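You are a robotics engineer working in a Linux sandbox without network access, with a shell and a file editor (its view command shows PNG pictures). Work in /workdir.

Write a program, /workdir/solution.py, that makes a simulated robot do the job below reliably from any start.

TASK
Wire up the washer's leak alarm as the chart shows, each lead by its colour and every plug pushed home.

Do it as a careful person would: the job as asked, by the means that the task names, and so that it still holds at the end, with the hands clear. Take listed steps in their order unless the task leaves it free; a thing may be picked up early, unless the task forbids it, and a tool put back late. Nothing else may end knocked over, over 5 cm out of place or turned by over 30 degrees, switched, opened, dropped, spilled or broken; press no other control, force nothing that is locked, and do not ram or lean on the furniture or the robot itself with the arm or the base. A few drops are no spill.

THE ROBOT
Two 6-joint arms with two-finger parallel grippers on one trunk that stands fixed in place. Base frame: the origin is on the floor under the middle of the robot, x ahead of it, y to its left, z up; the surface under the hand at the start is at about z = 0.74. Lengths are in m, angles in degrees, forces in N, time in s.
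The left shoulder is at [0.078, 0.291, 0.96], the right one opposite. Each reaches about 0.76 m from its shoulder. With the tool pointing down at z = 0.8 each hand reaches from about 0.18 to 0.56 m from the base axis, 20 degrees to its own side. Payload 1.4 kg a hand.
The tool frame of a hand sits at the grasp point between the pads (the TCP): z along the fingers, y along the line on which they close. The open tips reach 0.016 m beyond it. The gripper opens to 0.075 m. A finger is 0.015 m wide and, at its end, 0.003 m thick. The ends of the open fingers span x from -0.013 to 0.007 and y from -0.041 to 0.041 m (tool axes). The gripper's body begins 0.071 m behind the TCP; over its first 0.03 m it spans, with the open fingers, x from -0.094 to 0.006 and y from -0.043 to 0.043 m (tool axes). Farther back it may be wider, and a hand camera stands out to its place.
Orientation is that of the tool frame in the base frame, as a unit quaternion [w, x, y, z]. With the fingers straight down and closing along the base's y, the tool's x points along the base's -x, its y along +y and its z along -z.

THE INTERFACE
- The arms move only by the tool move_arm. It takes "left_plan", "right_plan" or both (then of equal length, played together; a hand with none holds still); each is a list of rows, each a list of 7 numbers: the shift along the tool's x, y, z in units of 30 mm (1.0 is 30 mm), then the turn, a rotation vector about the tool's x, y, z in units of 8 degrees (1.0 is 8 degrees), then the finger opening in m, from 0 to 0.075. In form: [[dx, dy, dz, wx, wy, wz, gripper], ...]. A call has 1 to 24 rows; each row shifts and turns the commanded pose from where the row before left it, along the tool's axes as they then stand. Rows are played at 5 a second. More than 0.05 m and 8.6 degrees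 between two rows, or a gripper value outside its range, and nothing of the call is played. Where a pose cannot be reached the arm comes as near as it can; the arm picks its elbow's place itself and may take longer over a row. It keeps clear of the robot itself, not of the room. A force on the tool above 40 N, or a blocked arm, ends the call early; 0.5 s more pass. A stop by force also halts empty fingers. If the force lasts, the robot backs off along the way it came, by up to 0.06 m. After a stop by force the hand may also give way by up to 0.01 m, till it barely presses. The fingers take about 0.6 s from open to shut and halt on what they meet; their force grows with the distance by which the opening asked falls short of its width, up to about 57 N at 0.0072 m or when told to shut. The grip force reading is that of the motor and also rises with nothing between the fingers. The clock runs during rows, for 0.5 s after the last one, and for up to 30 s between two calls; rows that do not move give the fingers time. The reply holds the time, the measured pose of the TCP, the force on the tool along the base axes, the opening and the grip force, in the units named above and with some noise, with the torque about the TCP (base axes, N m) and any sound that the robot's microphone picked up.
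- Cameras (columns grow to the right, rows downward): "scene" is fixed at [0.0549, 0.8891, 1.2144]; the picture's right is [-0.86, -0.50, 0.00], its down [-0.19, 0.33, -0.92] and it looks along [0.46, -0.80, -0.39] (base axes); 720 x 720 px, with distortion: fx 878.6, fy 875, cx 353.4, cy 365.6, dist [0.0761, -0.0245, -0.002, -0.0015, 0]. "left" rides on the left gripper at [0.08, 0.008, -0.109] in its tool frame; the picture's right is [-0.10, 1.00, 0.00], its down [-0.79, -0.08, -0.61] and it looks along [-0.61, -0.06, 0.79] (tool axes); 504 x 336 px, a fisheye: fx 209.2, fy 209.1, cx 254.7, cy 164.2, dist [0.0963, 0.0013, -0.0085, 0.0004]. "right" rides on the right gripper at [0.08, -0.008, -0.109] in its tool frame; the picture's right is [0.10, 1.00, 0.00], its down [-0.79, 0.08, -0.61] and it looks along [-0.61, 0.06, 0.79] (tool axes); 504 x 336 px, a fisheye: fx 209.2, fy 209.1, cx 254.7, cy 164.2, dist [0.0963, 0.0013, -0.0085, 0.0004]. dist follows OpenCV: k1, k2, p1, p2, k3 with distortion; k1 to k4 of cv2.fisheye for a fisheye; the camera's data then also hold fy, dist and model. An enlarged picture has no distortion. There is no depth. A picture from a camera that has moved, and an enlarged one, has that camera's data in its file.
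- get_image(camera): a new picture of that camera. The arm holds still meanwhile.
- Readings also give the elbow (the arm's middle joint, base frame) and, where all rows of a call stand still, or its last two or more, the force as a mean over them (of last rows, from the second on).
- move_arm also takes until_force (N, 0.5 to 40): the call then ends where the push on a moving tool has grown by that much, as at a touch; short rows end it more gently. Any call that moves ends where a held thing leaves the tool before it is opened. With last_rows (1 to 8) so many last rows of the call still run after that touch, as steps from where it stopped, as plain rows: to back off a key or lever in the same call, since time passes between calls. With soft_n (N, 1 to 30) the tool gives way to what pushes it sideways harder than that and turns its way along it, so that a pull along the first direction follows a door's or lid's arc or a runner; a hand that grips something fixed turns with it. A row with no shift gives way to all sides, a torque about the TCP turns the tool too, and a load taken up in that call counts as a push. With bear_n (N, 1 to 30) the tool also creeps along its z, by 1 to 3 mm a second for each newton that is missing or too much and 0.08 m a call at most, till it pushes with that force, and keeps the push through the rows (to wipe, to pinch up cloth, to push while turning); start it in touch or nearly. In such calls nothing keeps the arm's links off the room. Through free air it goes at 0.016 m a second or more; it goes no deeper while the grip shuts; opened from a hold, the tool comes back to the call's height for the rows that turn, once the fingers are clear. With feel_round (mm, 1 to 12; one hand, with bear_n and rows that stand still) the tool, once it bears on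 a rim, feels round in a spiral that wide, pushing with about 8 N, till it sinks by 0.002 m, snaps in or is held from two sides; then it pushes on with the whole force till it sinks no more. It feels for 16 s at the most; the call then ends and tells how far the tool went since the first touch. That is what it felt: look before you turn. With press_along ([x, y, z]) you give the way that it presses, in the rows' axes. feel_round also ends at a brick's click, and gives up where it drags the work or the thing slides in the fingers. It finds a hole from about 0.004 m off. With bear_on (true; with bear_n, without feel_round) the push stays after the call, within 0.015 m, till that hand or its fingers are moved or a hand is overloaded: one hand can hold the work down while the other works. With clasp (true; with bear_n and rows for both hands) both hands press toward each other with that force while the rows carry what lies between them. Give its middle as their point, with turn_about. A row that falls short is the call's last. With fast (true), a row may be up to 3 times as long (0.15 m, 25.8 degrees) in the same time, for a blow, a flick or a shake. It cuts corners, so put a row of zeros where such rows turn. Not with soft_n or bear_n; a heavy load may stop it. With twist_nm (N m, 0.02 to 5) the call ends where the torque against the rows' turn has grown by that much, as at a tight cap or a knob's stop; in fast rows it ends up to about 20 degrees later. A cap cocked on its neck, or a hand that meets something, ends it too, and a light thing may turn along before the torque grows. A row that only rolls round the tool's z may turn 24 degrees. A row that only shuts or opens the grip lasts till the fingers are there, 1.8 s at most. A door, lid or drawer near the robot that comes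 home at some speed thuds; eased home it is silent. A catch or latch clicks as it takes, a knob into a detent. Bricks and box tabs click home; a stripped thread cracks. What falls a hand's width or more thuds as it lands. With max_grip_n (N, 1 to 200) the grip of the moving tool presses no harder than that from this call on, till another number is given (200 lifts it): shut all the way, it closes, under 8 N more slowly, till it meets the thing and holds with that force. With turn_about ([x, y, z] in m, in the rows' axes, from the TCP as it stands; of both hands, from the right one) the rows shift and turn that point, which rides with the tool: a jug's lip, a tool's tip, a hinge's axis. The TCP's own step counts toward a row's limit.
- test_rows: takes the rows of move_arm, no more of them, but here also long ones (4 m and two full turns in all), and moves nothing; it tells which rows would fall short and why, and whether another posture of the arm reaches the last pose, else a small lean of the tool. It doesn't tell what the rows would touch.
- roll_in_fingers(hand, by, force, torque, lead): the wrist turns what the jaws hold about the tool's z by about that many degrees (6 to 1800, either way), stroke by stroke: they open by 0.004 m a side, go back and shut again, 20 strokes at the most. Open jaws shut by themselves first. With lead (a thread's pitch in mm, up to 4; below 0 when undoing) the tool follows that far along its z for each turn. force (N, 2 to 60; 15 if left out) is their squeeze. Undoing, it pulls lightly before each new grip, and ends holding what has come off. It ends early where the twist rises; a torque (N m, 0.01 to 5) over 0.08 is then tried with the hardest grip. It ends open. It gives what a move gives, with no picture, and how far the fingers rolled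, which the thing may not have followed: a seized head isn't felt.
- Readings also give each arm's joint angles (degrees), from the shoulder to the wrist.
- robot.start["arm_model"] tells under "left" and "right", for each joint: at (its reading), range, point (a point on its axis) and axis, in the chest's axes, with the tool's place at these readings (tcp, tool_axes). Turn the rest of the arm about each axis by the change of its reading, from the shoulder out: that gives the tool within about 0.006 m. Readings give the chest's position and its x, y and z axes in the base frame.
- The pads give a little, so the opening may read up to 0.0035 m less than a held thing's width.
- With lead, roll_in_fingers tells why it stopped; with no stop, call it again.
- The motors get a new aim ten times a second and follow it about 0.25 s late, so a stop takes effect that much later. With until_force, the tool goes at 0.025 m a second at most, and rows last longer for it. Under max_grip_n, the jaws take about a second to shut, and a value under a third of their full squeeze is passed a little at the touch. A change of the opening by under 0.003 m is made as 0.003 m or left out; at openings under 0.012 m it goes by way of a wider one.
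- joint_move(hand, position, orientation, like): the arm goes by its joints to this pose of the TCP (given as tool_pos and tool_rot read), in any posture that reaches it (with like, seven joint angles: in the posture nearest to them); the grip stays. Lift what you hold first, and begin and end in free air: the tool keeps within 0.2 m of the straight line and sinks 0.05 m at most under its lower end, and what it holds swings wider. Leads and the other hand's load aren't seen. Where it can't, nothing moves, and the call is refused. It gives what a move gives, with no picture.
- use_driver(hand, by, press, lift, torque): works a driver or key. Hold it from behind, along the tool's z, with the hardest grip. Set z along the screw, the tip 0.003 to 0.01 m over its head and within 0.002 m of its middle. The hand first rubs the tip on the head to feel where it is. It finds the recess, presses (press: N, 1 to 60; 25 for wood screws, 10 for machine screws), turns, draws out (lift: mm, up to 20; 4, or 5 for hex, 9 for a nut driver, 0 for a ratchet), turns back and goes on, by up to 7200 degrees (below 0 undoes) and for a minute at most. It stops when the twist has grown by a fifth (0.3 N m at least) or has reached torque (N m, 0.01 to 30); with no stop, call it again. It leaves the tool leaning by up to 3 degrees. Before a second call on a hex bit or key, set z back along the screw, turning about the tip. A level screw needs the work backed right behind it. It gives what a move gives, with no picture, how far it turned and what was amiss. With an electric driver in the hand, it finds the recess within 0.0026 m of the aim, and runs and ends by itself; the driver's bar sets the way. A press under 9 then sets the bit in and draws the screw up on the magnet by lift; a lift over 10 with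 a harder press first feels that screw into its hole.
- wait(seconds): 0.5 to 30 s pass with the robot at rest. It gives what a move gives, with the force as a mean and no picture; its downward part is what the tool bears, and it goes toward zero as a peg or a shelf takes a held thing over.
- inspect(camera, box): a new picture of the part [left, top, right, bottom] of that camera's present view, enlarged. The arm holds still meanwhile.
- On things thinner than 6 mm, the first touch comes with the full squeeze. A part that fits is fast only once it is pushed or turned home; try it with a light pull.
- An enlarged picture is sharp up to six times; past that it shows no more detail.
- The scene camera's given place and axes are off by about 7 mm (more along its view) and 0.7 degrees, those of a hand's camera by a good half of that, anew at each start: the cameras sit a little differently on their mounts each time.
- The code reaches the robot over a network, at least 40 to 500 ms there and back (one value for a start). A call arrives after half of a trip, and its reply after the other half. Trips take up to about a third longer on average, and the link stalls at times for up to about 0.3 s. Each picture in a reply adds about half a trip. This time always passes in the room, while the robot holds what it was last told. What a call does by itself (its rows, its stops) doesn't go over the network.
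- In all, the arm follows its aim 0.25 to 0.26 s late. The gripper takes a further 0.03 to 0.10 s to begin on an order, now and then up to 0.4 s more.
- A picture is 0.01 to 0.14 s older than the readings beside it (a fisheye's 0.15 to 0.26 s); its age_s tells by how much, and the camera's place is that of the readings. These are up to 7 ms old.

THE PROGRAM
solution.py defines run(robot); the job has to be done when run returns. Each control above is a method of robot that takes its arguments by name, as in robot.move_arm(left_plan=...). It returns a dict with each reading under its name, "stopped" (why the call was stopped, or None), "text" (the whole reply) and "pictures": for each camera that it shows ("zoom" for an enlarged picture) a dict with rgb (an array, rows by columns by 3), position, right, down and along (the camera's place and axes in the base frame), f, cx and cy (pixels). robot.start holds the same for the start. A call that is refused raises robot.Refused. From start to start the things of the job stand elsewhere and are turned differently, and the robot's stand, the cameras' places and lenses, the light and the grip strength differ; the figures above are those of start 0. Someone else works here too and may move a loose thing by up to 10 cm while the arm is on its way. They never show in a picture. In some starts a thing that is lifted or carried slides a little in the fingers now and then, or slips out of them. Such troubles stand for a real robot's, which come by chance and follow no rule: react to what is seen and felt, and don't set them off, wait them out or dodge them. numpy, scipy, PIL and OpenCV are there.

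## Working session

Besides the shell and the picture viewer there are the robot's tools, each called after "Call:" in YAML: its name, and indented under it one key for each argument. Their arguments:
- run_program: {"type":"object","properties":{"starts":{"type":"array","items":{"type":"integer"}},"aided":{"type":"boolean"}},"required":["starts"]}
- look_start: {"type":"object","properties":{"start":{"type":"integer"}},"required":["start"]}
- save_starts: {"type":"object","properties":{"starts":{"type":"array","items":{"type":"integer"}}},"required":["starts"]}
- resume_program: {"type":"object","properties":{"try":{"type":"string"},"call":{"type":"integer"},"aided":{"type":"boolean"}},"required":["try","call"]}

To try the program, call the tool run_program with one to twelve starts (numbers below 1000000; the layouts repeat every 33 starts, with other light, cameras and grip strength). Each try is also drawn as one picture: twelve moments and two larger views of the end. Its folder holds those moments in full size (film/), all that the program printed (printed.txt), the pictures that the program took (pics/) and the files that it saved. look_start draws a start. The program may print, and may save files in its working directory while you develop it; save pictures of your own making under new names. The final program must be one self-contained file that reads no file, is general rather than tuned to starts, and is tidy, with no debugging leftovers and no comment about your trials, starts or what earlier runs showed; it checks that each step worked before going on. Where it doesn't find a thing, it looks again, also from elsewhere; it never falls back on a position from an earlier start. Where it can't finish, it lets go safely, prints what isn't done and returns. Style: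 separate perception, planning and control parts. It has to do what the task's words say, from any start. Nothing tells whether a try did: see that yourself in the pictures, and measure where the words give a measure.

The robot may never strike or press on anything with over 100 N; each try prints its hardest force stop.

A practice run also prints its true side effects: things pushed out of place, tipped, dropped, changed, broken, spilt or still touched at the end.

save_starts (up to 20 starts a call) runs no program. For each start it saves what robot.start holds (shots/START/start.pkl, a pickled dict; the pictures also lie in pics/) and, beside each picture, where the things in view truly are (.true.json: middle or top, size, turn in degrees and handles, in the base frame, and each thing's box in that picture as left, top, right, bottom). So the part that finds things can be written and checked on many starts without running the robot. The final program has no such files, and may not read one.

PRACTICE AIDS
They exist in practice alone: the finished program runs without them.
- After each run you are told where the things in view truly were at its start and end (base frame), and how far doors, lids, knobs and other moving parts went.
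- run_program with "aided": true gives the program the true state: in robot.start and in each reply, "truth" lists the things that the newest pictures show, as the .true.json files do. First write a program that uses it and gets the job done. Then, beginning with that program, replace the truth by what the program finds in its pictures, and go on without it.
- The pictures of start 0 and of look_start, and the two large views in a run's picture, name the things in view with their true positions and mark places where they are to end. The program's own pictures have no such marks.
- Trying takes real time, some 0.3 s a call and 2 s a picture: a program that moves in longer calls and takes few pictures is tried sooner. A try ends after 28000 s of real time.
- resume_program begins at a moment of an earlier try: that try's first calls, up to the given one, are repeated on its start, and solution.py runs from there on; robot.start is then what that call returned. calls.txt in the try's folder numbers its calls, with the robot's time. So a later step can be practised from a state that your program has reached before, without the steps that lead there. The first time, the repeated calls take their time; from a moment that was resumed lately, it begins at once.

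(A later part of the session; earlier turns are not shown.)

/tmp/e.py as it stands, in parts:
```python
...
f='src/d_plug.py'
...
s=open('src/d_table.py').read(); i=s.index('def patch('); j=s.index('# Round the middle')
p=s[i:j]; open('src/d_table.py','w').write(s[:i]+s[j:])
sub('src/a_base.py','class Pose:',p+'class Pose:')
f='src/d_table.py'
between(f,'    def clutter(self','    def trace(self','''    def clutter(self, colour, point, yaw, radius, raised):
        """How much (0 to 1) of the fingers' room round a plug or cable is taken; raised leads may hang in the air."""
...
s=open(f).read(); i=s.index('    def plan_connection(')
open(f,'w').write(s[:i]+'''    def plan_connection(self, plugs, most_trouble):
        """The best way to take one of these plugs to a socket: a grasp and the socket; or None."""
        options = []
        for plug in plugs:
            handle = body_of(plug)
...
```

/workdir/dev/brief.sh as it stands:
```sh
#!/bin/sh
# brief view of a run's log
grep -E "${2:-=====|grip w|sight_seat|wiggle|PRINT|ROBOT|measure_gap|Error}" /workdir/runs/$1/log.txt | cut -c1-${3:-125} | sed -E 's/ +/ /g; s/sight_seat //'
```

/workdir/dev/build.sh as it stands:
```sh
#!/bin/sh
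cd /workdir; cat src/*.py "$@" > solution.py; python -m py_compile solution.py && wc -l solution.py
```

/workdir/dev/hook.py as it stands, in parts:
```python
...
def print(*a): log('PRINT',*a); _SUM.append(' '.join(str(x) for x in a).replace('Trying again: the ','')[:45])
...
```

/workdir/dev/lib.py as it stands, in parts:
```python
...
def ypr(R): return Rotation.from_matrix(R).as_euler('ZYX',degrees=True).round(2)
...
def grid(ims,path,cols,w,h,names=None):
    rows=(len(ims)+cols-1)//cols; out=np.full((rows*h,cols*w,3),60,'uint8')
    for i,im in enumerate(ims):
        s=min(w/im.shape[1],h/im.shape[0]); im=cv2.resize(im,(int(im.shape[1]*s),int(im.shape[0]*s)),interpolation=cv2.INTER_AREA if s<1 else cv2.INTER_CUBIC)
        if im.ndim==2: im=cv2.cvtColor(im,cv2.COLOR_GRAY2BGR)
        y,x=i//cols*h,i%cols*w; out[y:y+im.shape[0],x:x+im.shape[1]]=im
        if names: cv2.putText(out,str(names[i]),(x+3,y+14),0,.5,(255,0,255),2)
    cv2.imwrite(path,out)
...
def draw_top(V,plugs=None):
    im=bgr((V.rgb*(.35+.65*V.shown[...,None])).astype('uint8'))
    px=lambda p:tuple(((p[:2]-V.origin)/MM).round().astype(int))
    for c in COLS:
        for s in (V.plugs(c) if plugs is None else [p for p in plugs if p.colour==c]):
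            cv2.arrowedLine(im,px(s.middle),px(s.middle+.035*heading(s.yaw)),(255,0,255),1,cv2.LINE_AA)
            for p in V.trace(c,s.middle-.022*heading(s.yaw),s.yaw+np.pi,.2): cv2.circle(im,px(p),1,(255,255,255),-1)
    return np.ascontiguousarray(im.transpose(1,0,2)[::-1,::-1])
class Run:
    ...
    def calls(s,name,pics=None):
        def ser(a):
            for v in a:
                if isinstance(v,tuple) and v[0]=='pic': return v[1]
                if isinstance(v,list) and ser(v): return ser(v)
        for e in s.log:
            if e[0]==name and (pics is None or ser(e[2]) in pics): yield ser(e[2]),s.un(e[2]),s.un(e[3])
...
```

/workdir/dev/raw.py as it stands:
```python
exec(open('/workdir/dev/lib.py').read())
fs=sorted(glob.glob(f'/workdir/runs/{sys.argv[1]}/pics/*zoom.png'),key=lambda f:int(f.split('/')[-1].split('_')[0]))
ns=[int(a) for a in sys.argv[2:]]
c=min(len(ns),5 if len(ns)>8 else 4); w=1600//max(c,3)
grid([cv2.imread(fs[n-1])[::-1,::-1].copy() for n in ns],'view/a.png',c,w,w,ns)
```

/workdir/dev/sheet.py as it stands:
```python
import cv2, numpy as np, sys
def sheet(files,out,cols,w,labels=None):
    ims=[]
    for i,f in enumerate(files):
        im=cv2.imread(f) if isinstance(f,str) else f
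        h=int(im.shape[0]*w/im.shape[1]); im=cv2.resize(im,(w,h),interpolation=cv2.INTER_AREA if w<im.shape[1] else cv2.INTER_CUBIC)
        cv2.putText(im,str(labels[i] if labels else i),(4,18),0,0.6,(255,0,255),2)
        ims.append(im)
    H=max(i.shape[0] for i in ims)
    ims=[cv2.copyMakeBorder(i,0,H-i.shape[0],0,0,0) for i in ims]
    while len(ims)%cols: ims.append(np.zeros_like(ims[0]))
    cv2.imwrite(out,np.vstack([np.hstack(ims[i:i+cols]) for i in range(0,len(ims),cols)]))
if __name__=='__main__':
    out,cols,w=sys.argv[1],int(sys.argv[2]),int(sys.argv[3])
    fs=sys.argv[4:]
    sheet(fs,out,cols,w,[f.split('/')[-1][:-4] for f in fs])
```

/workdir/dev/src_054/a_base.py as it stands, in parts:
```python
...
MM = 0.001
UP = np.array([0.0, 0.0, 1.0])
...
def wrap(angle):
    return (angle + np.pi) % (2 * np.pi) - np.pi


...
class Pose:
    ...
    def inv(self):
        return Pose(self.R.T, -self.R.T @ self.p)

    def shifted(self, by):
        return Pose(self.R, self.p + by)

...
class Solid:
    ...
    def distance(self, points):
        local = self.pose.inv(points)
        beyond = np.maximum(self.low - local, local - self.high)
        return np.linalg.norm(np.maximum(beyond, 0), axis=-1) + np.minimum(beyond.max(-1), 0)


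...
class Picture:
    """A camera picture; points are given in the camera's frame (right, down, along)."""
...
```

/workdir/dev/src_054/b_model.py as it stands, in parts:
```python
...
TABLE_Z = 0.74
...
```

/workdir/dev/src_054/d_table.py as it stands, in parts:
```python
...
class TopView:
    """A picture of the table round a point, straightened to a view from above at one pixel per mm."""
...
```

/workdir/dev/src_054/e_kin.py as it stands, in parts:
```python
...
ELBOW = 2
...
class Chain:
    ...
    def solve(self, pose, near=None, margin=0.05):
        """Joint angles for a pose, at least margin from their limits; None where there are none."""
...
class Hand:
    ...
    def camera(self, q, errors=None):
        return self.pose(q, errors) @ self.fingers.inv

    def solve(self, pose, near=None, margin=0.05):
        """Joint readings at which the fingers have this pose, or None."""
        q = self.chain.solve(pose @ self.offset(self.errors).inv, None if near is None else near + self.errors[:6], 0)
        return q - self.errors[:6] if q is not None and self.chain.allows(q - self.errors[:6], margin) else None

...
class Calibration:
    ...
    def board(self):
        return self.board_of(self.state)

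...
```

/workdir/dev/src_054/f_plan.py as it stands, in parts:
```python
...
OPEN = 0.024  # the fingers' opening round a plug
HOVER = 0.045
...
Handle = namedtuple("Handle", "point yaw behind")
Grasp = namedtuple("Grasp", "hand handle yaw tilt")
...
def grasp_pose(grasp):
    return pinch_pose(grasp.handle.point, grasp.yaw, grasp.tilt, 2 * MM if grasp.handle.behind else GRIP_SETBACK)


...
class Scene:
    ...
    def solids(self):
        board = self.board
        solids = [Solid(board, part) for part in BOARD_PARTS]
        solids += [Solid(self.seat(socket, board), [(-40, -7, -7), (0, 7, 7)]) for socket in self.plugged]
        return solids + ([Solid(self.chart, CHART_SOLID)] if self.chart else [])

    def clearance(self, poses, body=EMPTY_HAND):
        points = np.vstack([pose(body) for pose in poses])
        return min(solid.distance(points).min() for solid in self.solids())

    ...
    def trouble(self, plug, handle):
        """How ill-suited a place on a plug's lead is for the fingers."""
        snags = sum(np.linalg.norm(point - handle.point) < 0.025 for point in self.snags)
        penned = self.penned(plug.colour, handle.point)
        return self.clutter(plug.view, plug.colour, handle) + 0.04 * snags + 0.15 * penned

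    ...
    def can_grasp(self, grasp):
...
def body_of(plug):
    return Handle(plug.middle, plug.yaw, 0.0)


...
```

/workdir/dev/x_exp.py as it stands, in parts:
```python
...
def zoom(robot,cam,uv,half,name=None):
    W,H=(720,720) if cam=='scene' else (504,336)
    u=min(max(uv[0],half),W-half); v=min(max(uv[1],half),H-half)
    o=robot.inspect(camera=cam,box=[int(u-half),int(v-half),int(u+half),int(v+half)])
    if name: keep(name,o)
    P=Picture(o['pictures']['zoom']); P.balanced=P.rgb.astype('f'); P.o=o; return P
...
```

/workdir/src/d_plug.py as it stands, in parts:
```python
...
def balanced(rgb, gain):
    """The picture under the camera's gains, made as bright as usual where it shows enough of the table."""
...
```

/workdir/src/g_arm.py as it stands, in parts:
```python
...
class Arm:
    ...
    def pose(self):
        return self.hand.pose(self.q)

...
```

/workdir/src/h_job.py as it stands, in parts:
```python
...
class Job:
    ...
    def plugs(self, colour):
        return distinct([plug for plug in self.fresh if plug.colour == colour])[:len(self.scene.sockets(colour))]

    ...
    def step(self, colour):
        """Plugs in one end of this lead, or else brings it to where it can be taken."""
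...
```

Call:
run_program:
  starts: [1024,1026,1027,1035]
  aided: false

```text
start 1024: the program ran to its end; ended at 891 s after 647 calls; force stops 0; side effects: none; picture: runs/055_start1024/film.png
truly, at the start (base frame, m): blue lead middle [0.256, 0.118, 0.743]; blue plug middle [0.347, 0.198, 0.747], turned -72.0 degrees; blue plug middle [0.377, 0.11, 0.747], turned -72.0 degrees; red lead middle [0.333, 0.414, 0.743]; red plug middle [0.431, 0.485, 0.747], turned -77.0 degrees; red plug middle [0.452, 0.395, 0.747], turned -77.0 degrees; yellow lead middle [0.264, -0.163, 0.743]; yellow plug middle [0.354, -0.083, 0.747], turned -71.0 degrees; yellow plug middle [0.385, -0.17, 0.747], turned -71.0 degrees; green lead middle [0.299, -0.014, 0.743]; green plug middle [0.397, 0.057, 0.747], turned -77.0 degrees; green plug middle [0.418, -0.033, 0.747], turned -77.0 degrees; black lead middle [0.592, -0.279, 0.747]; black plug middle [0.703, -0.215, 0.747], turned -106.0 degrees; black plug middle [0.679, -0.304, 0.747], turned -106.0 degrees
truly, at the end (base frame, m): blue lead middle [0.366, 0.209, 0.759]; blue plug middle [0.474, 0.282, 0.778], turned -90.0 degrees; blue plug middle [0.474, 0.136, 0.778], turned -90.0 degrees; red lead middle [0.364, 0.147, 0.759]; red plug middle [0.474, 0.2, 0.778], turned -90.0 degrees; red plug middle [0.474, 0.096, 0.778], turned -90.0 degrees; yellow lead middle [0.367, -0.018, 0.758]; yellow plug middle [0.474, 0.056, 0.778], turned -90.0 degrees; yellow plug middle [0.474, -0.087, 0.778], turned -90.0 degrees; green lead middle [0.384, -0.11, 0.761]; green plug middle [0.474, 0.016, 0.778], turned -90.0 degrees; green plug middle [0.474, -0.243, 0.778], turned -91.0 degrees; black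 lead middle [0.374, -0.122, 0.761]; black plug middle [0.472, -0.024, 0.778], turned -90.0 degrees; black plug middle [0.471, -0.165, 0.779], turned -90.0 degrees
pushes 13!, 20!, 16!, 20!, 16!, 20!, 16!, 20!, 13!, 20!, 16!, 20!, 16!, 20!, 20!, 20!, 16!, 20!, 24!, 24!, home 10 | shift green | shift black | Trying again: no room for the fingers at the  | shift black | black lead is not where it was seen | shift black | Trying again: a place is out of the right arm | shift black | All leads are plugged in as the chart shows.

start 1026: the program ran to its end; ended at 921 s after 605 calls; force stops 0; side effects: none; picture: runs/055_start1026/film.png
truly, at the start (base frame, m): blue lead middle [0.285, 0.028, 0.743]; blue plug middle [0.378, 0.106, 0.747], turned -72.0 degrees; blue plug middle [0.406, 0.019, 0.747], turned -72.0 degrees; red lead middle [0.371, 0.402, 0.743]; red plug middle [0.491, 0.422, 0.747], turned -103.0 degrees; red plug middle [0.47, 0.333, 0.747], turned -103.0 degrees; yellow lead middle [0.352, -0.142, 0.743]; yellow plug middle [0.459, -0.086, 0.747], turned -85.0 degrees; yellow plug middle [0.468, -0.177, 0.747], turned -85.0 degrees; green lead middle [0.356, 0.09, 0.744]; green plug middle [0.443, 0.174, 0.747], turned -69.0 degrees; green plug middle [0.477, 0.088, 0.747], turned -69.0 degrees; black lead middle [0.637, -0.434, 0.743]; black plug middle [0.703, -0.334, 0.747], turned -56.0 degrees; black plug middle [0.754, -0.411, 0.747], turned -56.0 degrees
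truly, at the end (base frame, m): blue lead middle [0.418, 0.198, 0.76]; blue plug middle [0.524, 0.282, 0.778], turned -90.0 degrees; blue plug middle [0.524, 0.136, 0.778], turned -90.0 degrees; red lead middle [0.425, 0.171, 0.76]; red plug middle [0.524, 0.2, 0.778], turned -90.0 degrees; red plug middle [0.524, 0.096, 0.778], turned -90.0 degrees; yellow lead middle [0.416, -0.015, 0.759]; yellow plug middle [0.524, 0.056, 0.778], turned -90.0 degrees; yellow plug middle [0.524, -0.087, 0.778], turned -90.0 degrees; green lead middle [0.438, -0.104, 0.764]; green plug middle [0.524, -0.243, 0.778], turned -90.0 degrees; green plug middle [0.524, 0.016, 0.778], turned -90.0 degrees; black lead middle [0.416, -0.095, 0.76]; black plug middle [0.522, -0.024, 0.778], turned -90.0 degrees; black plug middle [0.522, -0.165, 0.778], turned -90.0 degrees
pushes 13!, 20!, 16!, 20!, 16!, 20!, 13!, 20!, 13!, 20!, 13!, 20!, 20!, 20!, 13!, 20!, 13!, 20!, 20!, 20!, home 10 | shift blue | shift blue | shift black | All leads are plugged in as the chart shows.

start 1027: the program ran to its end; ended at 1149 s after 750 calls; force stops 0; side effects: none; picture: runs/055_start1027/film.png
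truly, at the start (base frame, m): blue lead middle [0.361, 0.125, 0.743]; blue plug middle [0.477, 0.162, 0.747], turned -94.0 degrees; blue plug middle [0.468, 0.07, 0.747], turned -96.0 degrees; red lead middle [0.646, 0.507, 0.743]; red plug middle [0.763, 0.477, 0.747], turned -126.0 degrees; red plug middle [0.709, 0.403, 0.747], turned -126.0 degrees; yellow lead middle [0.276, 0.071, 0.743]; yellow plug middle [0.398, 0.059, 0.747], turned -114.0 degrees; yellow plug middle [0.354, -0.018, 0.747], turned -118.0 degrees; green lead middle [0.366, 0.17, 0.744]; green plug middle [0.483, 0.196, 0.747], turned -97.0 degrees; green plug middle [0.472, 0.114, 0.747], turned -100.0 degrees; black lead middle [0.394, -0.332, 0.743]; black plug middle [0.498, -0.274, 0.747], turned -83.0 degrees; black plug middle [0.508, -0.365, 0.747], turned -83.0 degrees
truly, at the end (base frame, m): blue lead middle [0.417, 0.259, 0.763]; blue plug middle [0.524, 0.186, 0.778], turned 90.0 degrees; blue plug middle [0.524, 0.332, 0.778], turned 90.0 degrees; red lead middle [0.414, 0.197, 0.759]; red plug middle [0.524, 0.25, 0.778], turned -90.0 degrees; red plug middle [0.524, 0.146, 0.778], turned -90.0 degrees; yellow lead middle [0.437, -0.011, 0.76]; yellow plug middle [0.524, 0.106, 0.778], turned -89.0 degrees; yellow plug middle [0.524, -0.037, 0.778], turned -90.0 degrees; green lead middle [0.437, -0.06, 0.76]; green plug middle [0.524, 0.066, 0.778], turned -90.0 degrees; green plug middle [0.524, -0.193, 0.778], turned -90.0 degrees; black lead middle [0.416, -0.043, 0.759]; black plug middle [0.522, 0.026, 0.778], turned -90.0 degrees; black plug middle [0.522, -0.115, 0.778], turned -90.0 degrees
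pushes 13!, 20!, 16!, 20!, 13!, 20!, 16!, 20!, 13!, 20!, 16!, 20!, 13!, 20!, 13!, 20!, 16!, 20!, 13!, 20!, home 10 | shift yellow | shift green | shift green | green plug came out of the sensor socket | shift red | shift blue | All leads are plugged in as the chart shows.

start 1035: the program ran to its end; ended at 1070 s after 731 calls; force stops 0; side effects: none; picture: runs/055_start1035/film.png
truly, at the start (base frame, m): blue lead middle [0.303, 0.214, 0.743]; blue plug middle [0.396, 0.291, 0.747], turned -73.0 degrees; blue plug middle [0.423, 0.203, 0.747], turned -73.0 degrees; red lead middle [0.441, 0.48, 0.743]; red plug middle [0.536, 0.554, 0.747], turned -75.0 degrees; red plug middle [0.561, 0.465, 0.747], turned -75.0 degrees; yellow lead middle [0.256, -0.112, 0.743]; yellow plug middle [0.35, -0.036, 0.747], turned -73.0 degrees; yellow plug middle [0.376, -0.124, 0.747], turned -73.0 degrees; green lead middle [0.285, 0.101, 0.743]; green plug middle [0.398, 0.145, 0.747], turned -91.0 degrees; green plug middle [0.396, 0.053, 0.747], turned -91.0 degrees; black lead middle [0.517, -0.345, 0.743]; black plug middle [0.604, -0.264, 0.747], turned -70.0 degrees; black plug middle [0.636, -0.35, 0.747], turned -70.0 degrees
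truly, at the end (base frame, m): blue lead middle [0.367, 0.253, 0.759]; blue plug middle [0.474, 0.332, 0.778], turned -90.0 degrees; blue plug middle [0.474, 0.186, 0.778], turned -90.0 degrees; red lead middle [0.366, 0.202, 0.771]; red plug middle [0.474, 0.146, 0.778], turned -90.0 degrees; red plug middle [0.474, 0.25, 0.778], turned 90.0 degrees; yellow lead middle [0.366, 0.034, 0.758]; yellow plug middle [0.474, 0.106, 0.778], turned -90.0 degrees; yellow plug middle [0.474, -0.037, 0.778], turned -90.0 degrees; green lead middle [0.384, -0.059, 0.765]; green plug middle [0.474, 0.066, 0.778], turned -90.0 degrees; green plug middle [0.474, -0.193, 0.778], turned -90.0 degrees; black lead middle [0.373, -0.052, 0.771]; black plug middle [0.472, -0.115, 0.778], turned 89.0 degrees; black plug middle [0.472, 0.026, 0.778], turned -90.0 degrees
pushes 13!, 20!, 16!, 20!, 13!, 20!, 20!, 20!, 16!, 20!, 16!, 20!, 13!, 20!, 16!, 20!, 16!, 20!, 13!, 20!, home 10 | shift red | fingers did not get a clean hold | shift red | left arm did not get where it was sent | shift red | shift black | right arm did not get where it was sent | shift black | shift black | All leads are plugged in as the chart shows.
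```

```bash
cd /workdir && dev/build.sh && cmp solution.py dev/final_054.py && echo "clean final restored"; dev/brief.sh 055_start1024 '=====.*black|grip w|PRINT|ROBOT|Error|survey.*bla|plug_near' 190 | sed -n '/shift ===== black/,$p' | head -50; grep -l "draw_out" runs/*/log.txt
```

```text
2267 solution.py
clean final restored
[456 p172] shift ===== black right [ 0.645 -0.299] yaw 7 tilt 37 behind 0.050 TO [ 0.564 -0.374] yaw 7 plug [ 0.61 -0.38]
[458 p173] PRINT Trying again: no room for the fingers at the black lead
[460 p174] survey [ 0.68 -0.36] bla 0.715,-0.219 -12 s1.40 c0.00; bla 0.693,-0.309 -12 s1.37 c0.00
[460 p174] shift ===== black right [ 0.589 -0.256] yaw -1 tilt 15 behind 0.140 TO [ 0.405 -0.473] yaw -1 plug [ 0.51 -0.38]
[462 p175] PRINT Trying again: the black lead is not where it was seen
[464 p176] survey [ 0.67 -0.26] bla 0.715,-0.219 -16 s1.39 c0.00; bla 0.692,-0.309 -16 s1.39 c0.00
[464 p176] shift ===== black right [ 0.657 -0.211] yaw 53 tilt 37 behind 0.060 TO [ 0.554 -0.375] yaw 53 plug [ 0.61 -0.38]
[473 p178] grip w 1.5 z 17.0 F [0.0, 1.1, 0.4]
[474 p178] PRINT Trying again: a place is out of the right arm's reach
[491 p185] survey [ 0.67 -0.36] bla 0.713,-0.199 4 s1.41 c0.00; bla 0.693,-0.309 -12 s1.37 c0.00
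[491 p185] shift ===== black right [ 0.654 -0.21 ] yaw 51 tilt 37 behind 0.060 TO [ 0.354 -0.295] yaw 51 plug [ 0.41 -0.28]
[499 p187] grip w 1.9 z 17.2 F [-0.1, 0.5, 1.1]
[508 p188] survey [ 0.53 -0.33] bla 0.397,-0.271 16 s1.29 c0.00; bla 0.406,-0.317 40 s1.26 c0.00
[508 p188] connect ===== black -> controller power right [ 0.397 -0.271] yaw 16 tilt 30 behind 0.000
[515 p190] grip w 12.2 z 18.1 F [-1.3, -1.0, 4.9]
[563 p209] survey [ 0.36 -0.34] bla 0.422,-0.302 -80 s1.30 c0.00
[563 p209] connect ===== black -> battery right [ 0.422 -0.302] yaw -80 tilt 30 behind 0.000
[570 p211] grip w 12.2 z 18.3 F [-0.8, 0.2, 7.3]
[618 p236] ROBOT move_arm stopped in row 10 (right hand): the arm was blocked; the commanded pose is now the measure []
[619 p236] ROBOT move_arm stopped in row 9 (right hand): the arm was blocked; the commanded pose is now the measured []
[647 p247] PRINT All leads are plugged in as the chart shows.
runs/047_start28/log.txt
runs/048_start28/log.txt
```

```bash
cd /workdir && python - <<'E'
n=0
for l in open('/workdir/runs/054_start1024/calls.txt'):
    p=l.split()
    if 'inspect' in l:
        n+=1
        if 140<=n<=206: print(f'p{n}:{p[0]}',end=' ')
E
python dev/raw.py 054_start1024 128 130 132 134 136 138 140 142 144 146 148 150 152 154 156 158 160 170 180 190
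```

```text
p140:388 p141:389 p142:393 p143:394 p144:399 p145:400 p146:402 p147:403 p148:405 p149:406 p150:408 p151:409 p152:411 p153:412 p154:414 p155:415 p156:422 p157:425 p158:427 p159:429 p160:433 p161:435 p162:447 p163:449 p164:451 p165:453 p166:455 p167:457 p168:460 p169:464 p170:470 p171:471 p172:474 p173:475 p174:481 p175:482 p176:487 p177:488 p178:490 p179:491 p180:493 p181:494 p182:496 p183:497 p184:499 p185:500 p186:502 p187:503 p188:510 p189:512 p190:514 p191:516 p192:518 p193:520 p194:522 p195:524 p196:526 p197:528 p198:530 p199:532 p200:534 p201:536 p202:538 p203:540 p204:543 p205:552 p206:554 
```

```bash
cd /workdir && python dev/raw.py 054_start1024 157 158 159 160 161 162 163 164 165 166 167 168 169 171 175 188 189 190 191 192
```

```text
(no output)
```

View /workdir/view/a.png

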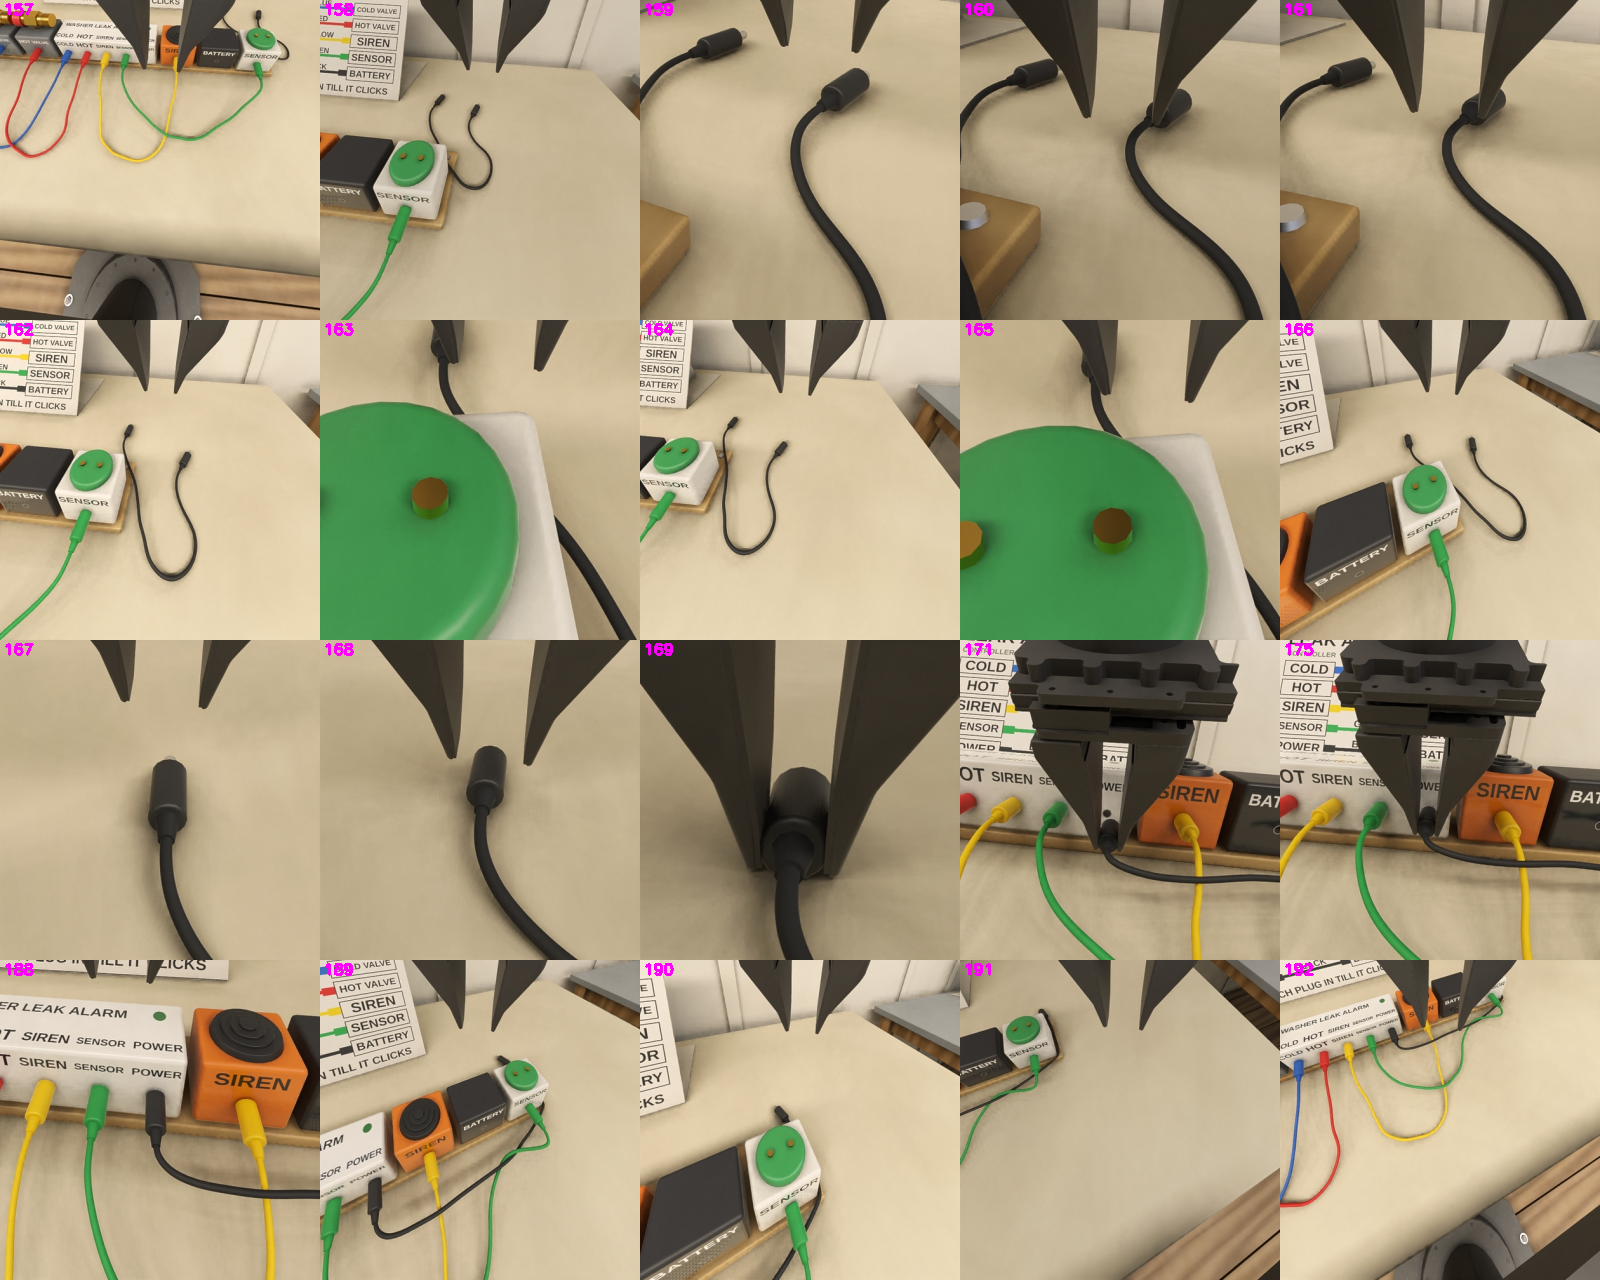

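```bash
cd /workdir && python dev/raw.py 054_start1024 536 537 539 542 543 544 545 546 547 548 549 550 551 552 553 554 555 556 557 558; sed -n '1222,1275p' runs/054_start1024/calls.txt | awk '{printf "%s:%s:%s ", $1, $2, substr($4,1,4)}'
```

```text
1222:1740.7:insp 1223:1740.9:insp 1224:1742.0:move 1225:1743.2:move 1226:1744.6:move 1227:1747.2:move 1228:1747.3:insp 1229:1750.9:move 1230:1751.0:insp 1231:1755.5:move 1232:1756.3:join 1233:1760.6:move 1234:1760.7:insp 1235:1762.7:move 1236:1762.8:insp 1237:1764.8:move 1238:1764.8:insp 1239:1767.6:move 1240:1767.7:insp 1241:1770.2:move 1242:1770.2:insp 1243:1772.1:move 1244:1772.2:insp 1245:1775.5:move 1246:1775.6:insp 1247:1779.2:move 1248:1779.3:insp 1249:1782.4:move 1250:1782.5:insp 1251:1784.0:move 1252:1785.0:move 1253:1786.0:move 1254:1786.1:insp 1255:1787.8:move 1256:1789.0:move 1257:1790.2:move 1258:1791.4:move 1259:1792.3:move 1260:1794.2:move 1261:1799.8:move 1262:1802.0:move 1263:1803.3:move 1264:1804.3:move 1265:1805.5:move 1266:1806.9:move 1267:1809.9:move 1268:1810.0:insp 1269:1813.6:move 1270:1813.7:insp 1271:1815.5:move 1272:1815.5:insp 1273:1817.3:move 1274:1818.5:move 1275:1819.7:move 
```

View /workdir/view/a.png

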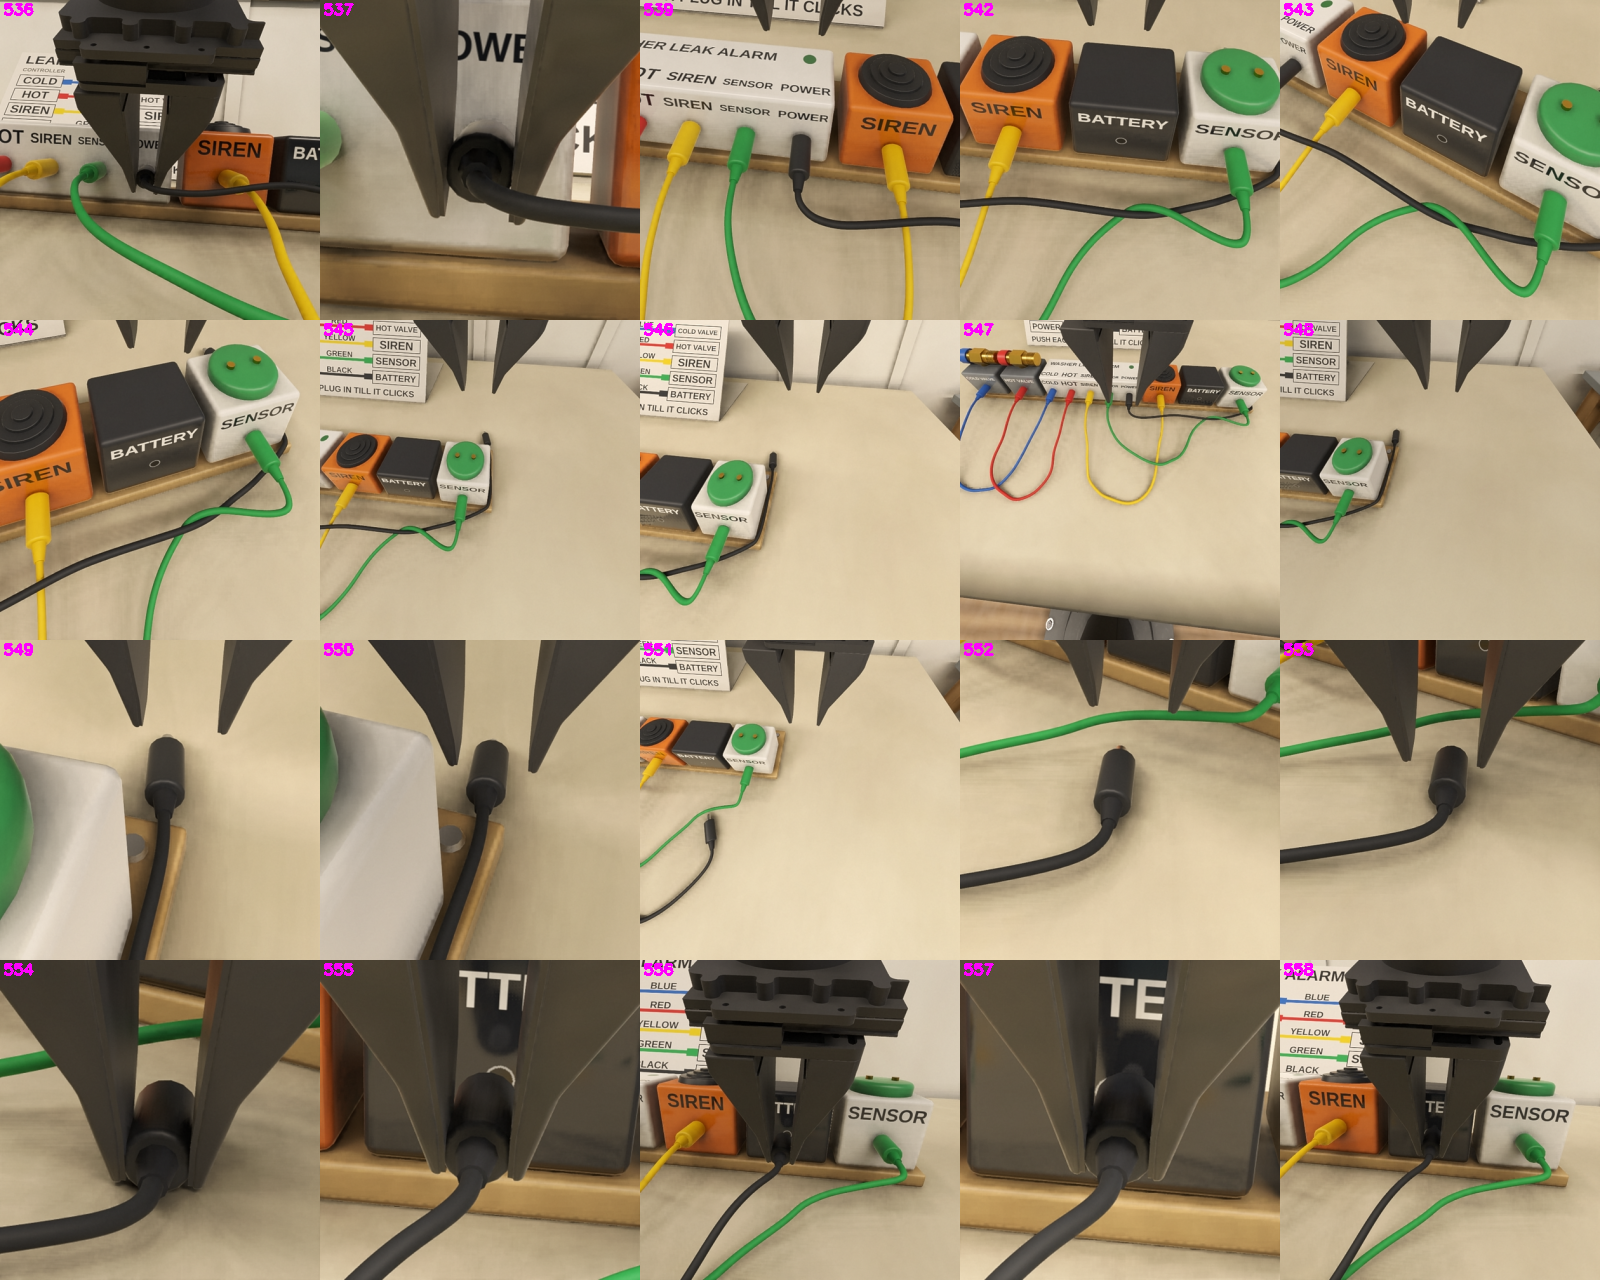

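```bash
cd /workdir && ls runs/055_start1024/*.pkl | tail -12; sed -n 1,30p dev/t43.py | cut -c1-200; grep -n "def \|^class " dev/lib.py
```

```text
runs/055_start1024/state458step.pkl
runs/055_start1024/state462step.pkl
runs/055_start1024/state489step.pkl
runs/055_start1024/state506step.pkl
runs/055_start1024/state518enter.pkl
runs/055_start1024/state548press_home.pkl
runs/055_start1024/state561step.pkl
runs/055_start1024/state573enter.pkl
runs/055_start1024/state596press_home.pkl
runs/055_start1024/state59press_home.pkl
runs/055_start1024/state66step.pkl
runs/055_start1024/state78enter.pkl
import sys; RUN=sys.argv[1]; want=[int(a) for a in sys.argv[2:]]
exec(open('/workdir/dev/lib.py').read())
R=Run(RUN); ims=[];names=[]
for n,a,_ in R.calls('__init__'):
    if n in want: ims.append(draw_top(TopView(*a[1:]))); names.append(n)
grid(ims[:8],'view/a.png',4,400,400,names)
6:def bgr(im): return cv2.cvtColor(np.ascontiguousarray(im),cv2.COLOR_RGB2BGR)
7:def ypr(R): return Rotation.from_matrix(R).as_euler('ZYX',degrees=True).round(2)
8:def draw_plug(P,plug,im=None,col=(0,255,255),k=2):
14:def revive(d):
18:def load_survey(path):
26:def up(P): return bgr(P.balanced.astype('uint8'))[::-1,::-1].copy()
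27:def grid(ims,path,cols,w,h,names=None):
36:def draw_top(V,plugs=None):
44:class Run:
45:    def __init__(s,name):
48:    def pic(s,n):
51:    def un(s,o):
59:    def calls(s,name,pics=None):
60:        def ser(a):
66:def crop_plug(P,plug,k=2,half=30):
```

```bash
cd /workdir && for r in 047_start28 048_start28; do echo "## $r"; dev/brief.sh $r '=====|wiggle|PRINT|ROBOT|Error' 150 | grep -A7 draw_out | head -30; done; cat runs/054_start1024/pics/546_zoom.json 2>/dev/null | head -c 600; ls runs/054_start1024/pics | tail -4
```

```text
## 047_start28
[0 p0] draw_out ===== black controller power
[8 p3] wiggle F -16.0 ['pop'] encgap 11.9 w 12.5
[28 p10] wiggle F 6.0 ['pop'] encgap 6.3 w 12.6
[31 p12] wiggle F 13 ['pop'] encgap 3.1 w 12.6
[34 p14] wiggle F 16 ['pop'] encgap 2.7 w 12.6
[37 p16] wiggle F 16 ['pop', 'snap'] encgap 2.7 w 12.6
[38 p16] wiggle F 16 ['pop', 'snap'] encgap 3.0 w 12.6
[69 p29] shift ===== black right [ 0.378 -0.24 ] yaw 76 tilt 15 behind 0.000 TO [ 0.336 -0.226] yaw 76 plug [ 0.34 -0.23]
## 048_start28
[0 p0] draw_out ===== black controller power
[8 p3] wiggle F -16.0 ['pop'] encgap 11.4 w 12.7
[30 p12] wiggle F 6.0 ['pop'] encgap 8.6 w 12.7
[40 p16] wiggle F 6.0 ['pop'] encgap 5.8 w 12.7
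[43 p18] wiggle F 13 ['pop', 'snap'] encgap 1.6 w 12.7
[44 p18] wiggle F 20 ['pop', 'snap'] encgap 0.7 w 12.7
[76 p32] push_again ===== red controller hot
[87 p36] wiggle F 13 [] encgap -0.4 w 12.5
{"position": [0.3307, -0.035, 0.8378], "right": [-0.0888, 0.9957, -0.0265], "down": [0.3619, 0.057, 0.9305], "along": [0.9281, 0.0731, -0.3653], "f": 332.6, "cx": 279.7, "cy": 229.0, "age_s": 0.212}997_zoom.json
997_zoom.png
998_zoom.json
998_zoom.png
```

```bash
cd /workdir && cat > dev/t61.py <<'E'
exec(open('/workdir/dev/lib.py').read())
import json
G=globals()
def load_state(path):
    class U(pickle.Unpickler):
        def persistent_load(s,i): return G[i[1:]] if i[0]=='C' else None
    J,a=U(open(path,'rb')).load(); J.scene.views=[]; J.fresh=[]; return J
J=load_state('/workdir/runs/055_start1024/state561step.pkl'); S=J.scene
fs=sorted(glob.glob('/workdir/runs/054_start1024/pics/*zoom.png'),key=lambda f:int(f.split('/')[-1].split('_')[0]))
def pic(n):
    d=json.load(open(fs[n-1][:-3]+'json')); d['rgb']=cv2.imread(fs[n-1])[...,::-1].copy(); P=Picture(d)
    arm=J.arms[1] if P.read.p[1]<0.05 else J.arms[0]
    P.q=arm.chain.solve(P.read@arm.hand.mount.inv,None,-1.0)
    if P.q is None: return None
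    P.pose=arm.hand.camera(P.q); P.balanced=balanced(P.rgb,arm.gain); P.fingers,P.opening=arm.hand.fingers,OPEN
    return P
if __name__=='__main__':
    print('board',S.board.p,ypr(S.board.R),S.plugged)
    ims=[];names=[]
    for n in list(range(189,202))+[497,499,500,540,545,546,548]:
        P=pic(n)
        if P is None: continue
        V=TopView(P,np.array([0.53,-0.3,TABLE_Z]),0.23,S.solids()); pl=V.plugs('black')
        ims.append(draw_top(V)); names.append(n)
        for p in pl:
            S.views=[V]
            out=[]
            for tilt in np.radians([15,30,37,45]):
                g=Grasp(S.hands[1],body_of(p),p.yaw,tilt); pose=grasp_pose(g)
                q=g.hand.solve(pose,margin=0.0)
                out.append(f"{np.degrees(tilt):.0f}: bend {np.degrees(q[ELBOW]) if q is not None else -1:.0f} cl {S.clearance([pose.shifted(s*HOVER*UP) for s in (0,.5,1)])/MM:.1f} {S.can_grasp(g)}")
            print(n,(S.board.inv(p.middle)/MM).round(),round(np.degrees(wrap(p.yaw))),'s%.2f'%p.score,'tr %.2f'%S.trouble(p,body_of(p)),' | '.join(out))
        if not pl: print(n,'none')
    grid(ims,'view/a.png',5,320,320,names)
E
python dev/t61.py
```

```text
board [0.4869 0.057  0.778 ] [0.87 0.   0.  ] {'cold valve': True, 'controller cold': True, 'controller siren': True, 'siren': True, 'sensor': True, 'controller sensor': True, 'controller hot': True, 'hot valve': True, 'controller power': True}
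189 none
190 [ 119. -333.  -31.] 8 s0.92 tr 0.02 15: bend 34 cl 9.7 False | 30: bend 77 cl -6.3 False | 37: bend 89 cl -13.6 False | 45: bend 100 cl -21.2 False
191 none
192 none
193 none
194 none
195 none
196 none
197 none
198 [ 117. -331.  -31.] 20 s1.15 tr 0.02 15: bend 35 cl 0.9 False | 30: bend 76 cl -7.9 False | 37: bend 87 cl -13.6 False | 45: bend 98 cl -21.2 False
199 none
200 [ 115. -326.  -31.] 12 s1.39 tr 0.01 15: bend 38 cl 3.7 False | 30: bend 78 cl -7.9 False | 37: bend 90 cl -13.6 False | 45: bend 101 cl -21.2 False
201 none
497 [ 117. -331.  -31.] 12 s1.40 tr 0.03 15: bend 36 cl 5.6 False | 30: bend 77 cl -7.9 False | 37: bend 89 cl -13.6 False | 45: bend 100 cl -21.2 False
499 [ 117. -331.  -31.] 8 s1.39 tr 0.00 15: bend 36 cl 10.2 False | 30: bend 78 cl -7.9 False | 37: bend 89 cl -13.6 False | 45: bend 100 cl -21.2 False
500 [ 121. -333.  -31.] 8 s0.93 tr 0.02 15: bend 31 cl 8.7 False | 30: bend 76 cl -4.3 False | 37: bend 88 cl -12.0 False | 45: bend 99 cl -19.8 False
540 [ 114. -327.  -31.] 4 s1.36 tr 0.00 15: bend 39 cl 11.5 True | 30: bend 79 cl -6.5 False | 37: bend 90 cl -13.6 False | 45: bend 101 cl -21.2 False
545 none
546 [ 118. -331.  -31.] 12 s1.39 tr 0.03 15: bend 35 cl 6.6 False | 30: bend 77 cl -7.9 False | 37: bend 89 cl -13.6 False | 45: bend 100 cl -21.2 False
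548 [ 115. -331.  -31.] 8 s1.38 tr 0.00 15: bend 38 cl 8.2 True | 30: bend 78 cl -7.9 False | 37: bend 90 cl -13.6 False | 45: bend 101 cl -21.2 False
```

View /workdir/view/a.png

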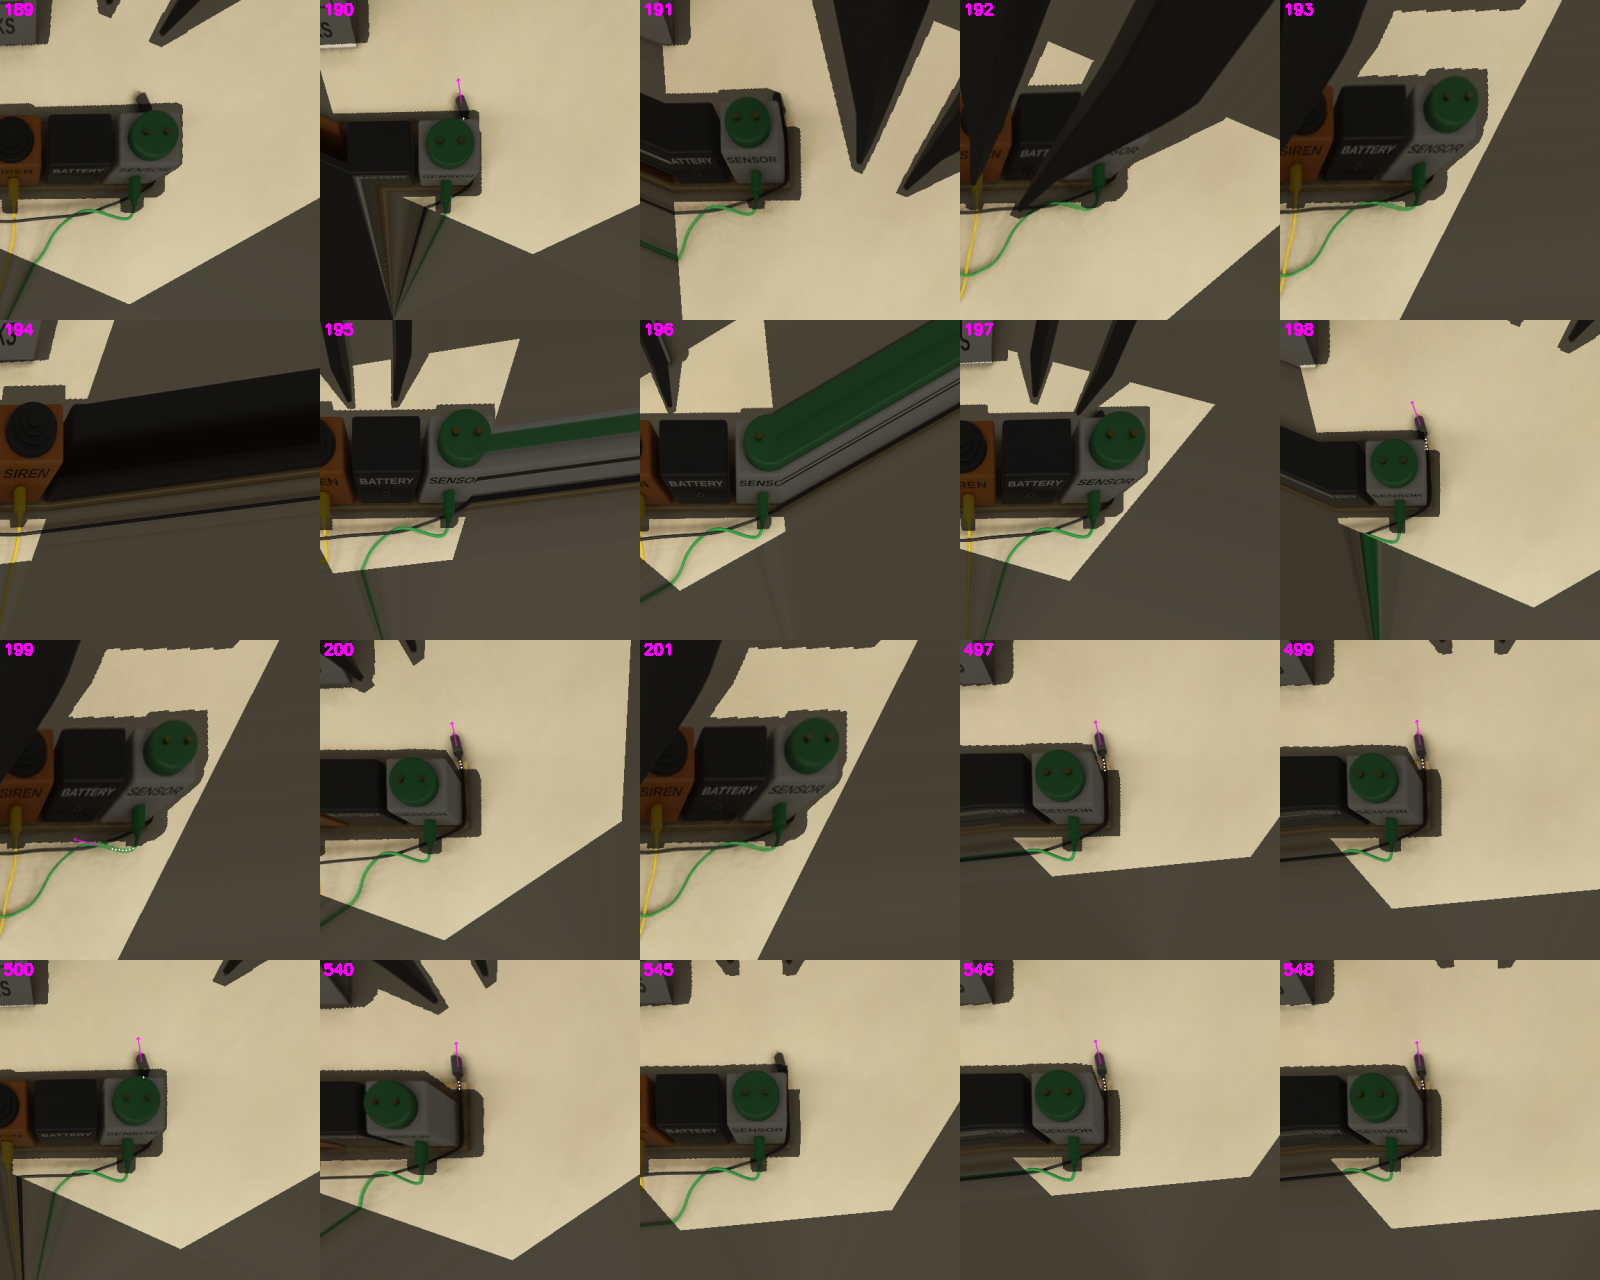

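```bash
cd /workdir && cat > dev/t62.py <<'E'
__name__='x'
exec(open('/workdir/dev/t61.py').read())
for run in ('055_start1024/state561step','055_start1026/'+sorted(glob.glob('/workdir/runs/055_start1026/state5*step.pkl'))[-1].split('/')[-1][:-4]):
    J=load_state(f'/workdir/runs/{run}.pkl'); S=J.scene; print(run,S.board.p,S.board.inv(S.chart.p))
    for hand,ys,sg in ((S.hands[1],(-320,-335,-350,-365,-380),1),(S.hands[0],(250,265,280,295,310),-1)):
        print(hand.side,'  (A: as now, B: also tilt 22, C: also slant, D: also tilt 8/45/52)')
        for x in (130,115,100,85,60,30,0):
            row=[]
            for y in ys:
                p=S.board(np.array([x,y,-31.1])*MM); cell=''
                for yaw in np.radians([-10,5,20,35])*sg:
                    if min(s.distance(p) for s in S.solids())<6*MM: cell+='#'; continue
                    h=Handle(p,yaw,0.0)
                    ok=lambda ts,sl:any(S.can_grasp(Grasp(hand,h,yaw+s,np.radians(t))) for t in ts for s in sl)
                    cell+='A' if ok((15,30,37),(0,)) else 'B' if ok((22,),(0,)) else 'C' if ok((15,22,30,37),(-.25,.25)) else 'D' if ok((8,45,52),(0,-.25,.25)) else '.'
                row.append(cell)
            print('%4d'%x,' '.join(row))
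E
python dev/t62.py
```

```text
055_start1024/state561step [0.4869 0.057  0.778 ] [ 0.2259  0.0295 -0.038 ]
right   (A: as now, B: also tilt 22, C: also slant, D: also tilt 8/45/52)
 130 .... .... ...D CBCC CBCA
 115 CAC. AAC. AACD AACC BACA
 100 .... .... AC.. AC.C ACCA
  85 .... .... .... .... C.CA
  60 #### #### #### .... .DCA
  30 #### #### #### .... CAAA
   0 #### #### #### ...D AAAA
left   (A: as now, B: also tilt 22, C: also slant, D: also tilt 8/45/52)
 130 .... .... .... CBCC CBCA
 115 .... .... .... CAC. CACC
 100 .... .... .... .... ...D
  85 .... .... .... .... ...D
  60 #### #### #### ...D ..DD
  30 #### #### #### ..DD .DDD
   0 #### #### #### ..CA DCAA
055_start1026/state528step [0.5493 0.0466 0.778 ] [ 0.2059  0.0285 -0.038 ]
right   (A: as now, B: also tilt 22, C: also slant, D: also tilt 8/45/52)
 130 .... .... ...D ...D ..CA
 115 .... .... ...D ...D ..CA
 100 .... .... .... ...C ..CA
  85 .... .... .... .... ..CA
  60 #### #### #### .... .DCA
  30 #### #### #### .... CAAA
   0 #### #### #### ...D AAAA
left   (A: as now, B: also tilt 22, C: also slant, D: also tilt 8/45/52)
 130 .... .... .... ...D ..CD
 115 .... .... .... .... ...D
 100 .... .... .... .... ...D
  85 .... .... .... .... ...D
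  60 #### #### #### ...D ..DD
  30 #### #### #### ..DD .DDD
   0 #### #### #### ..CA DCAA
```

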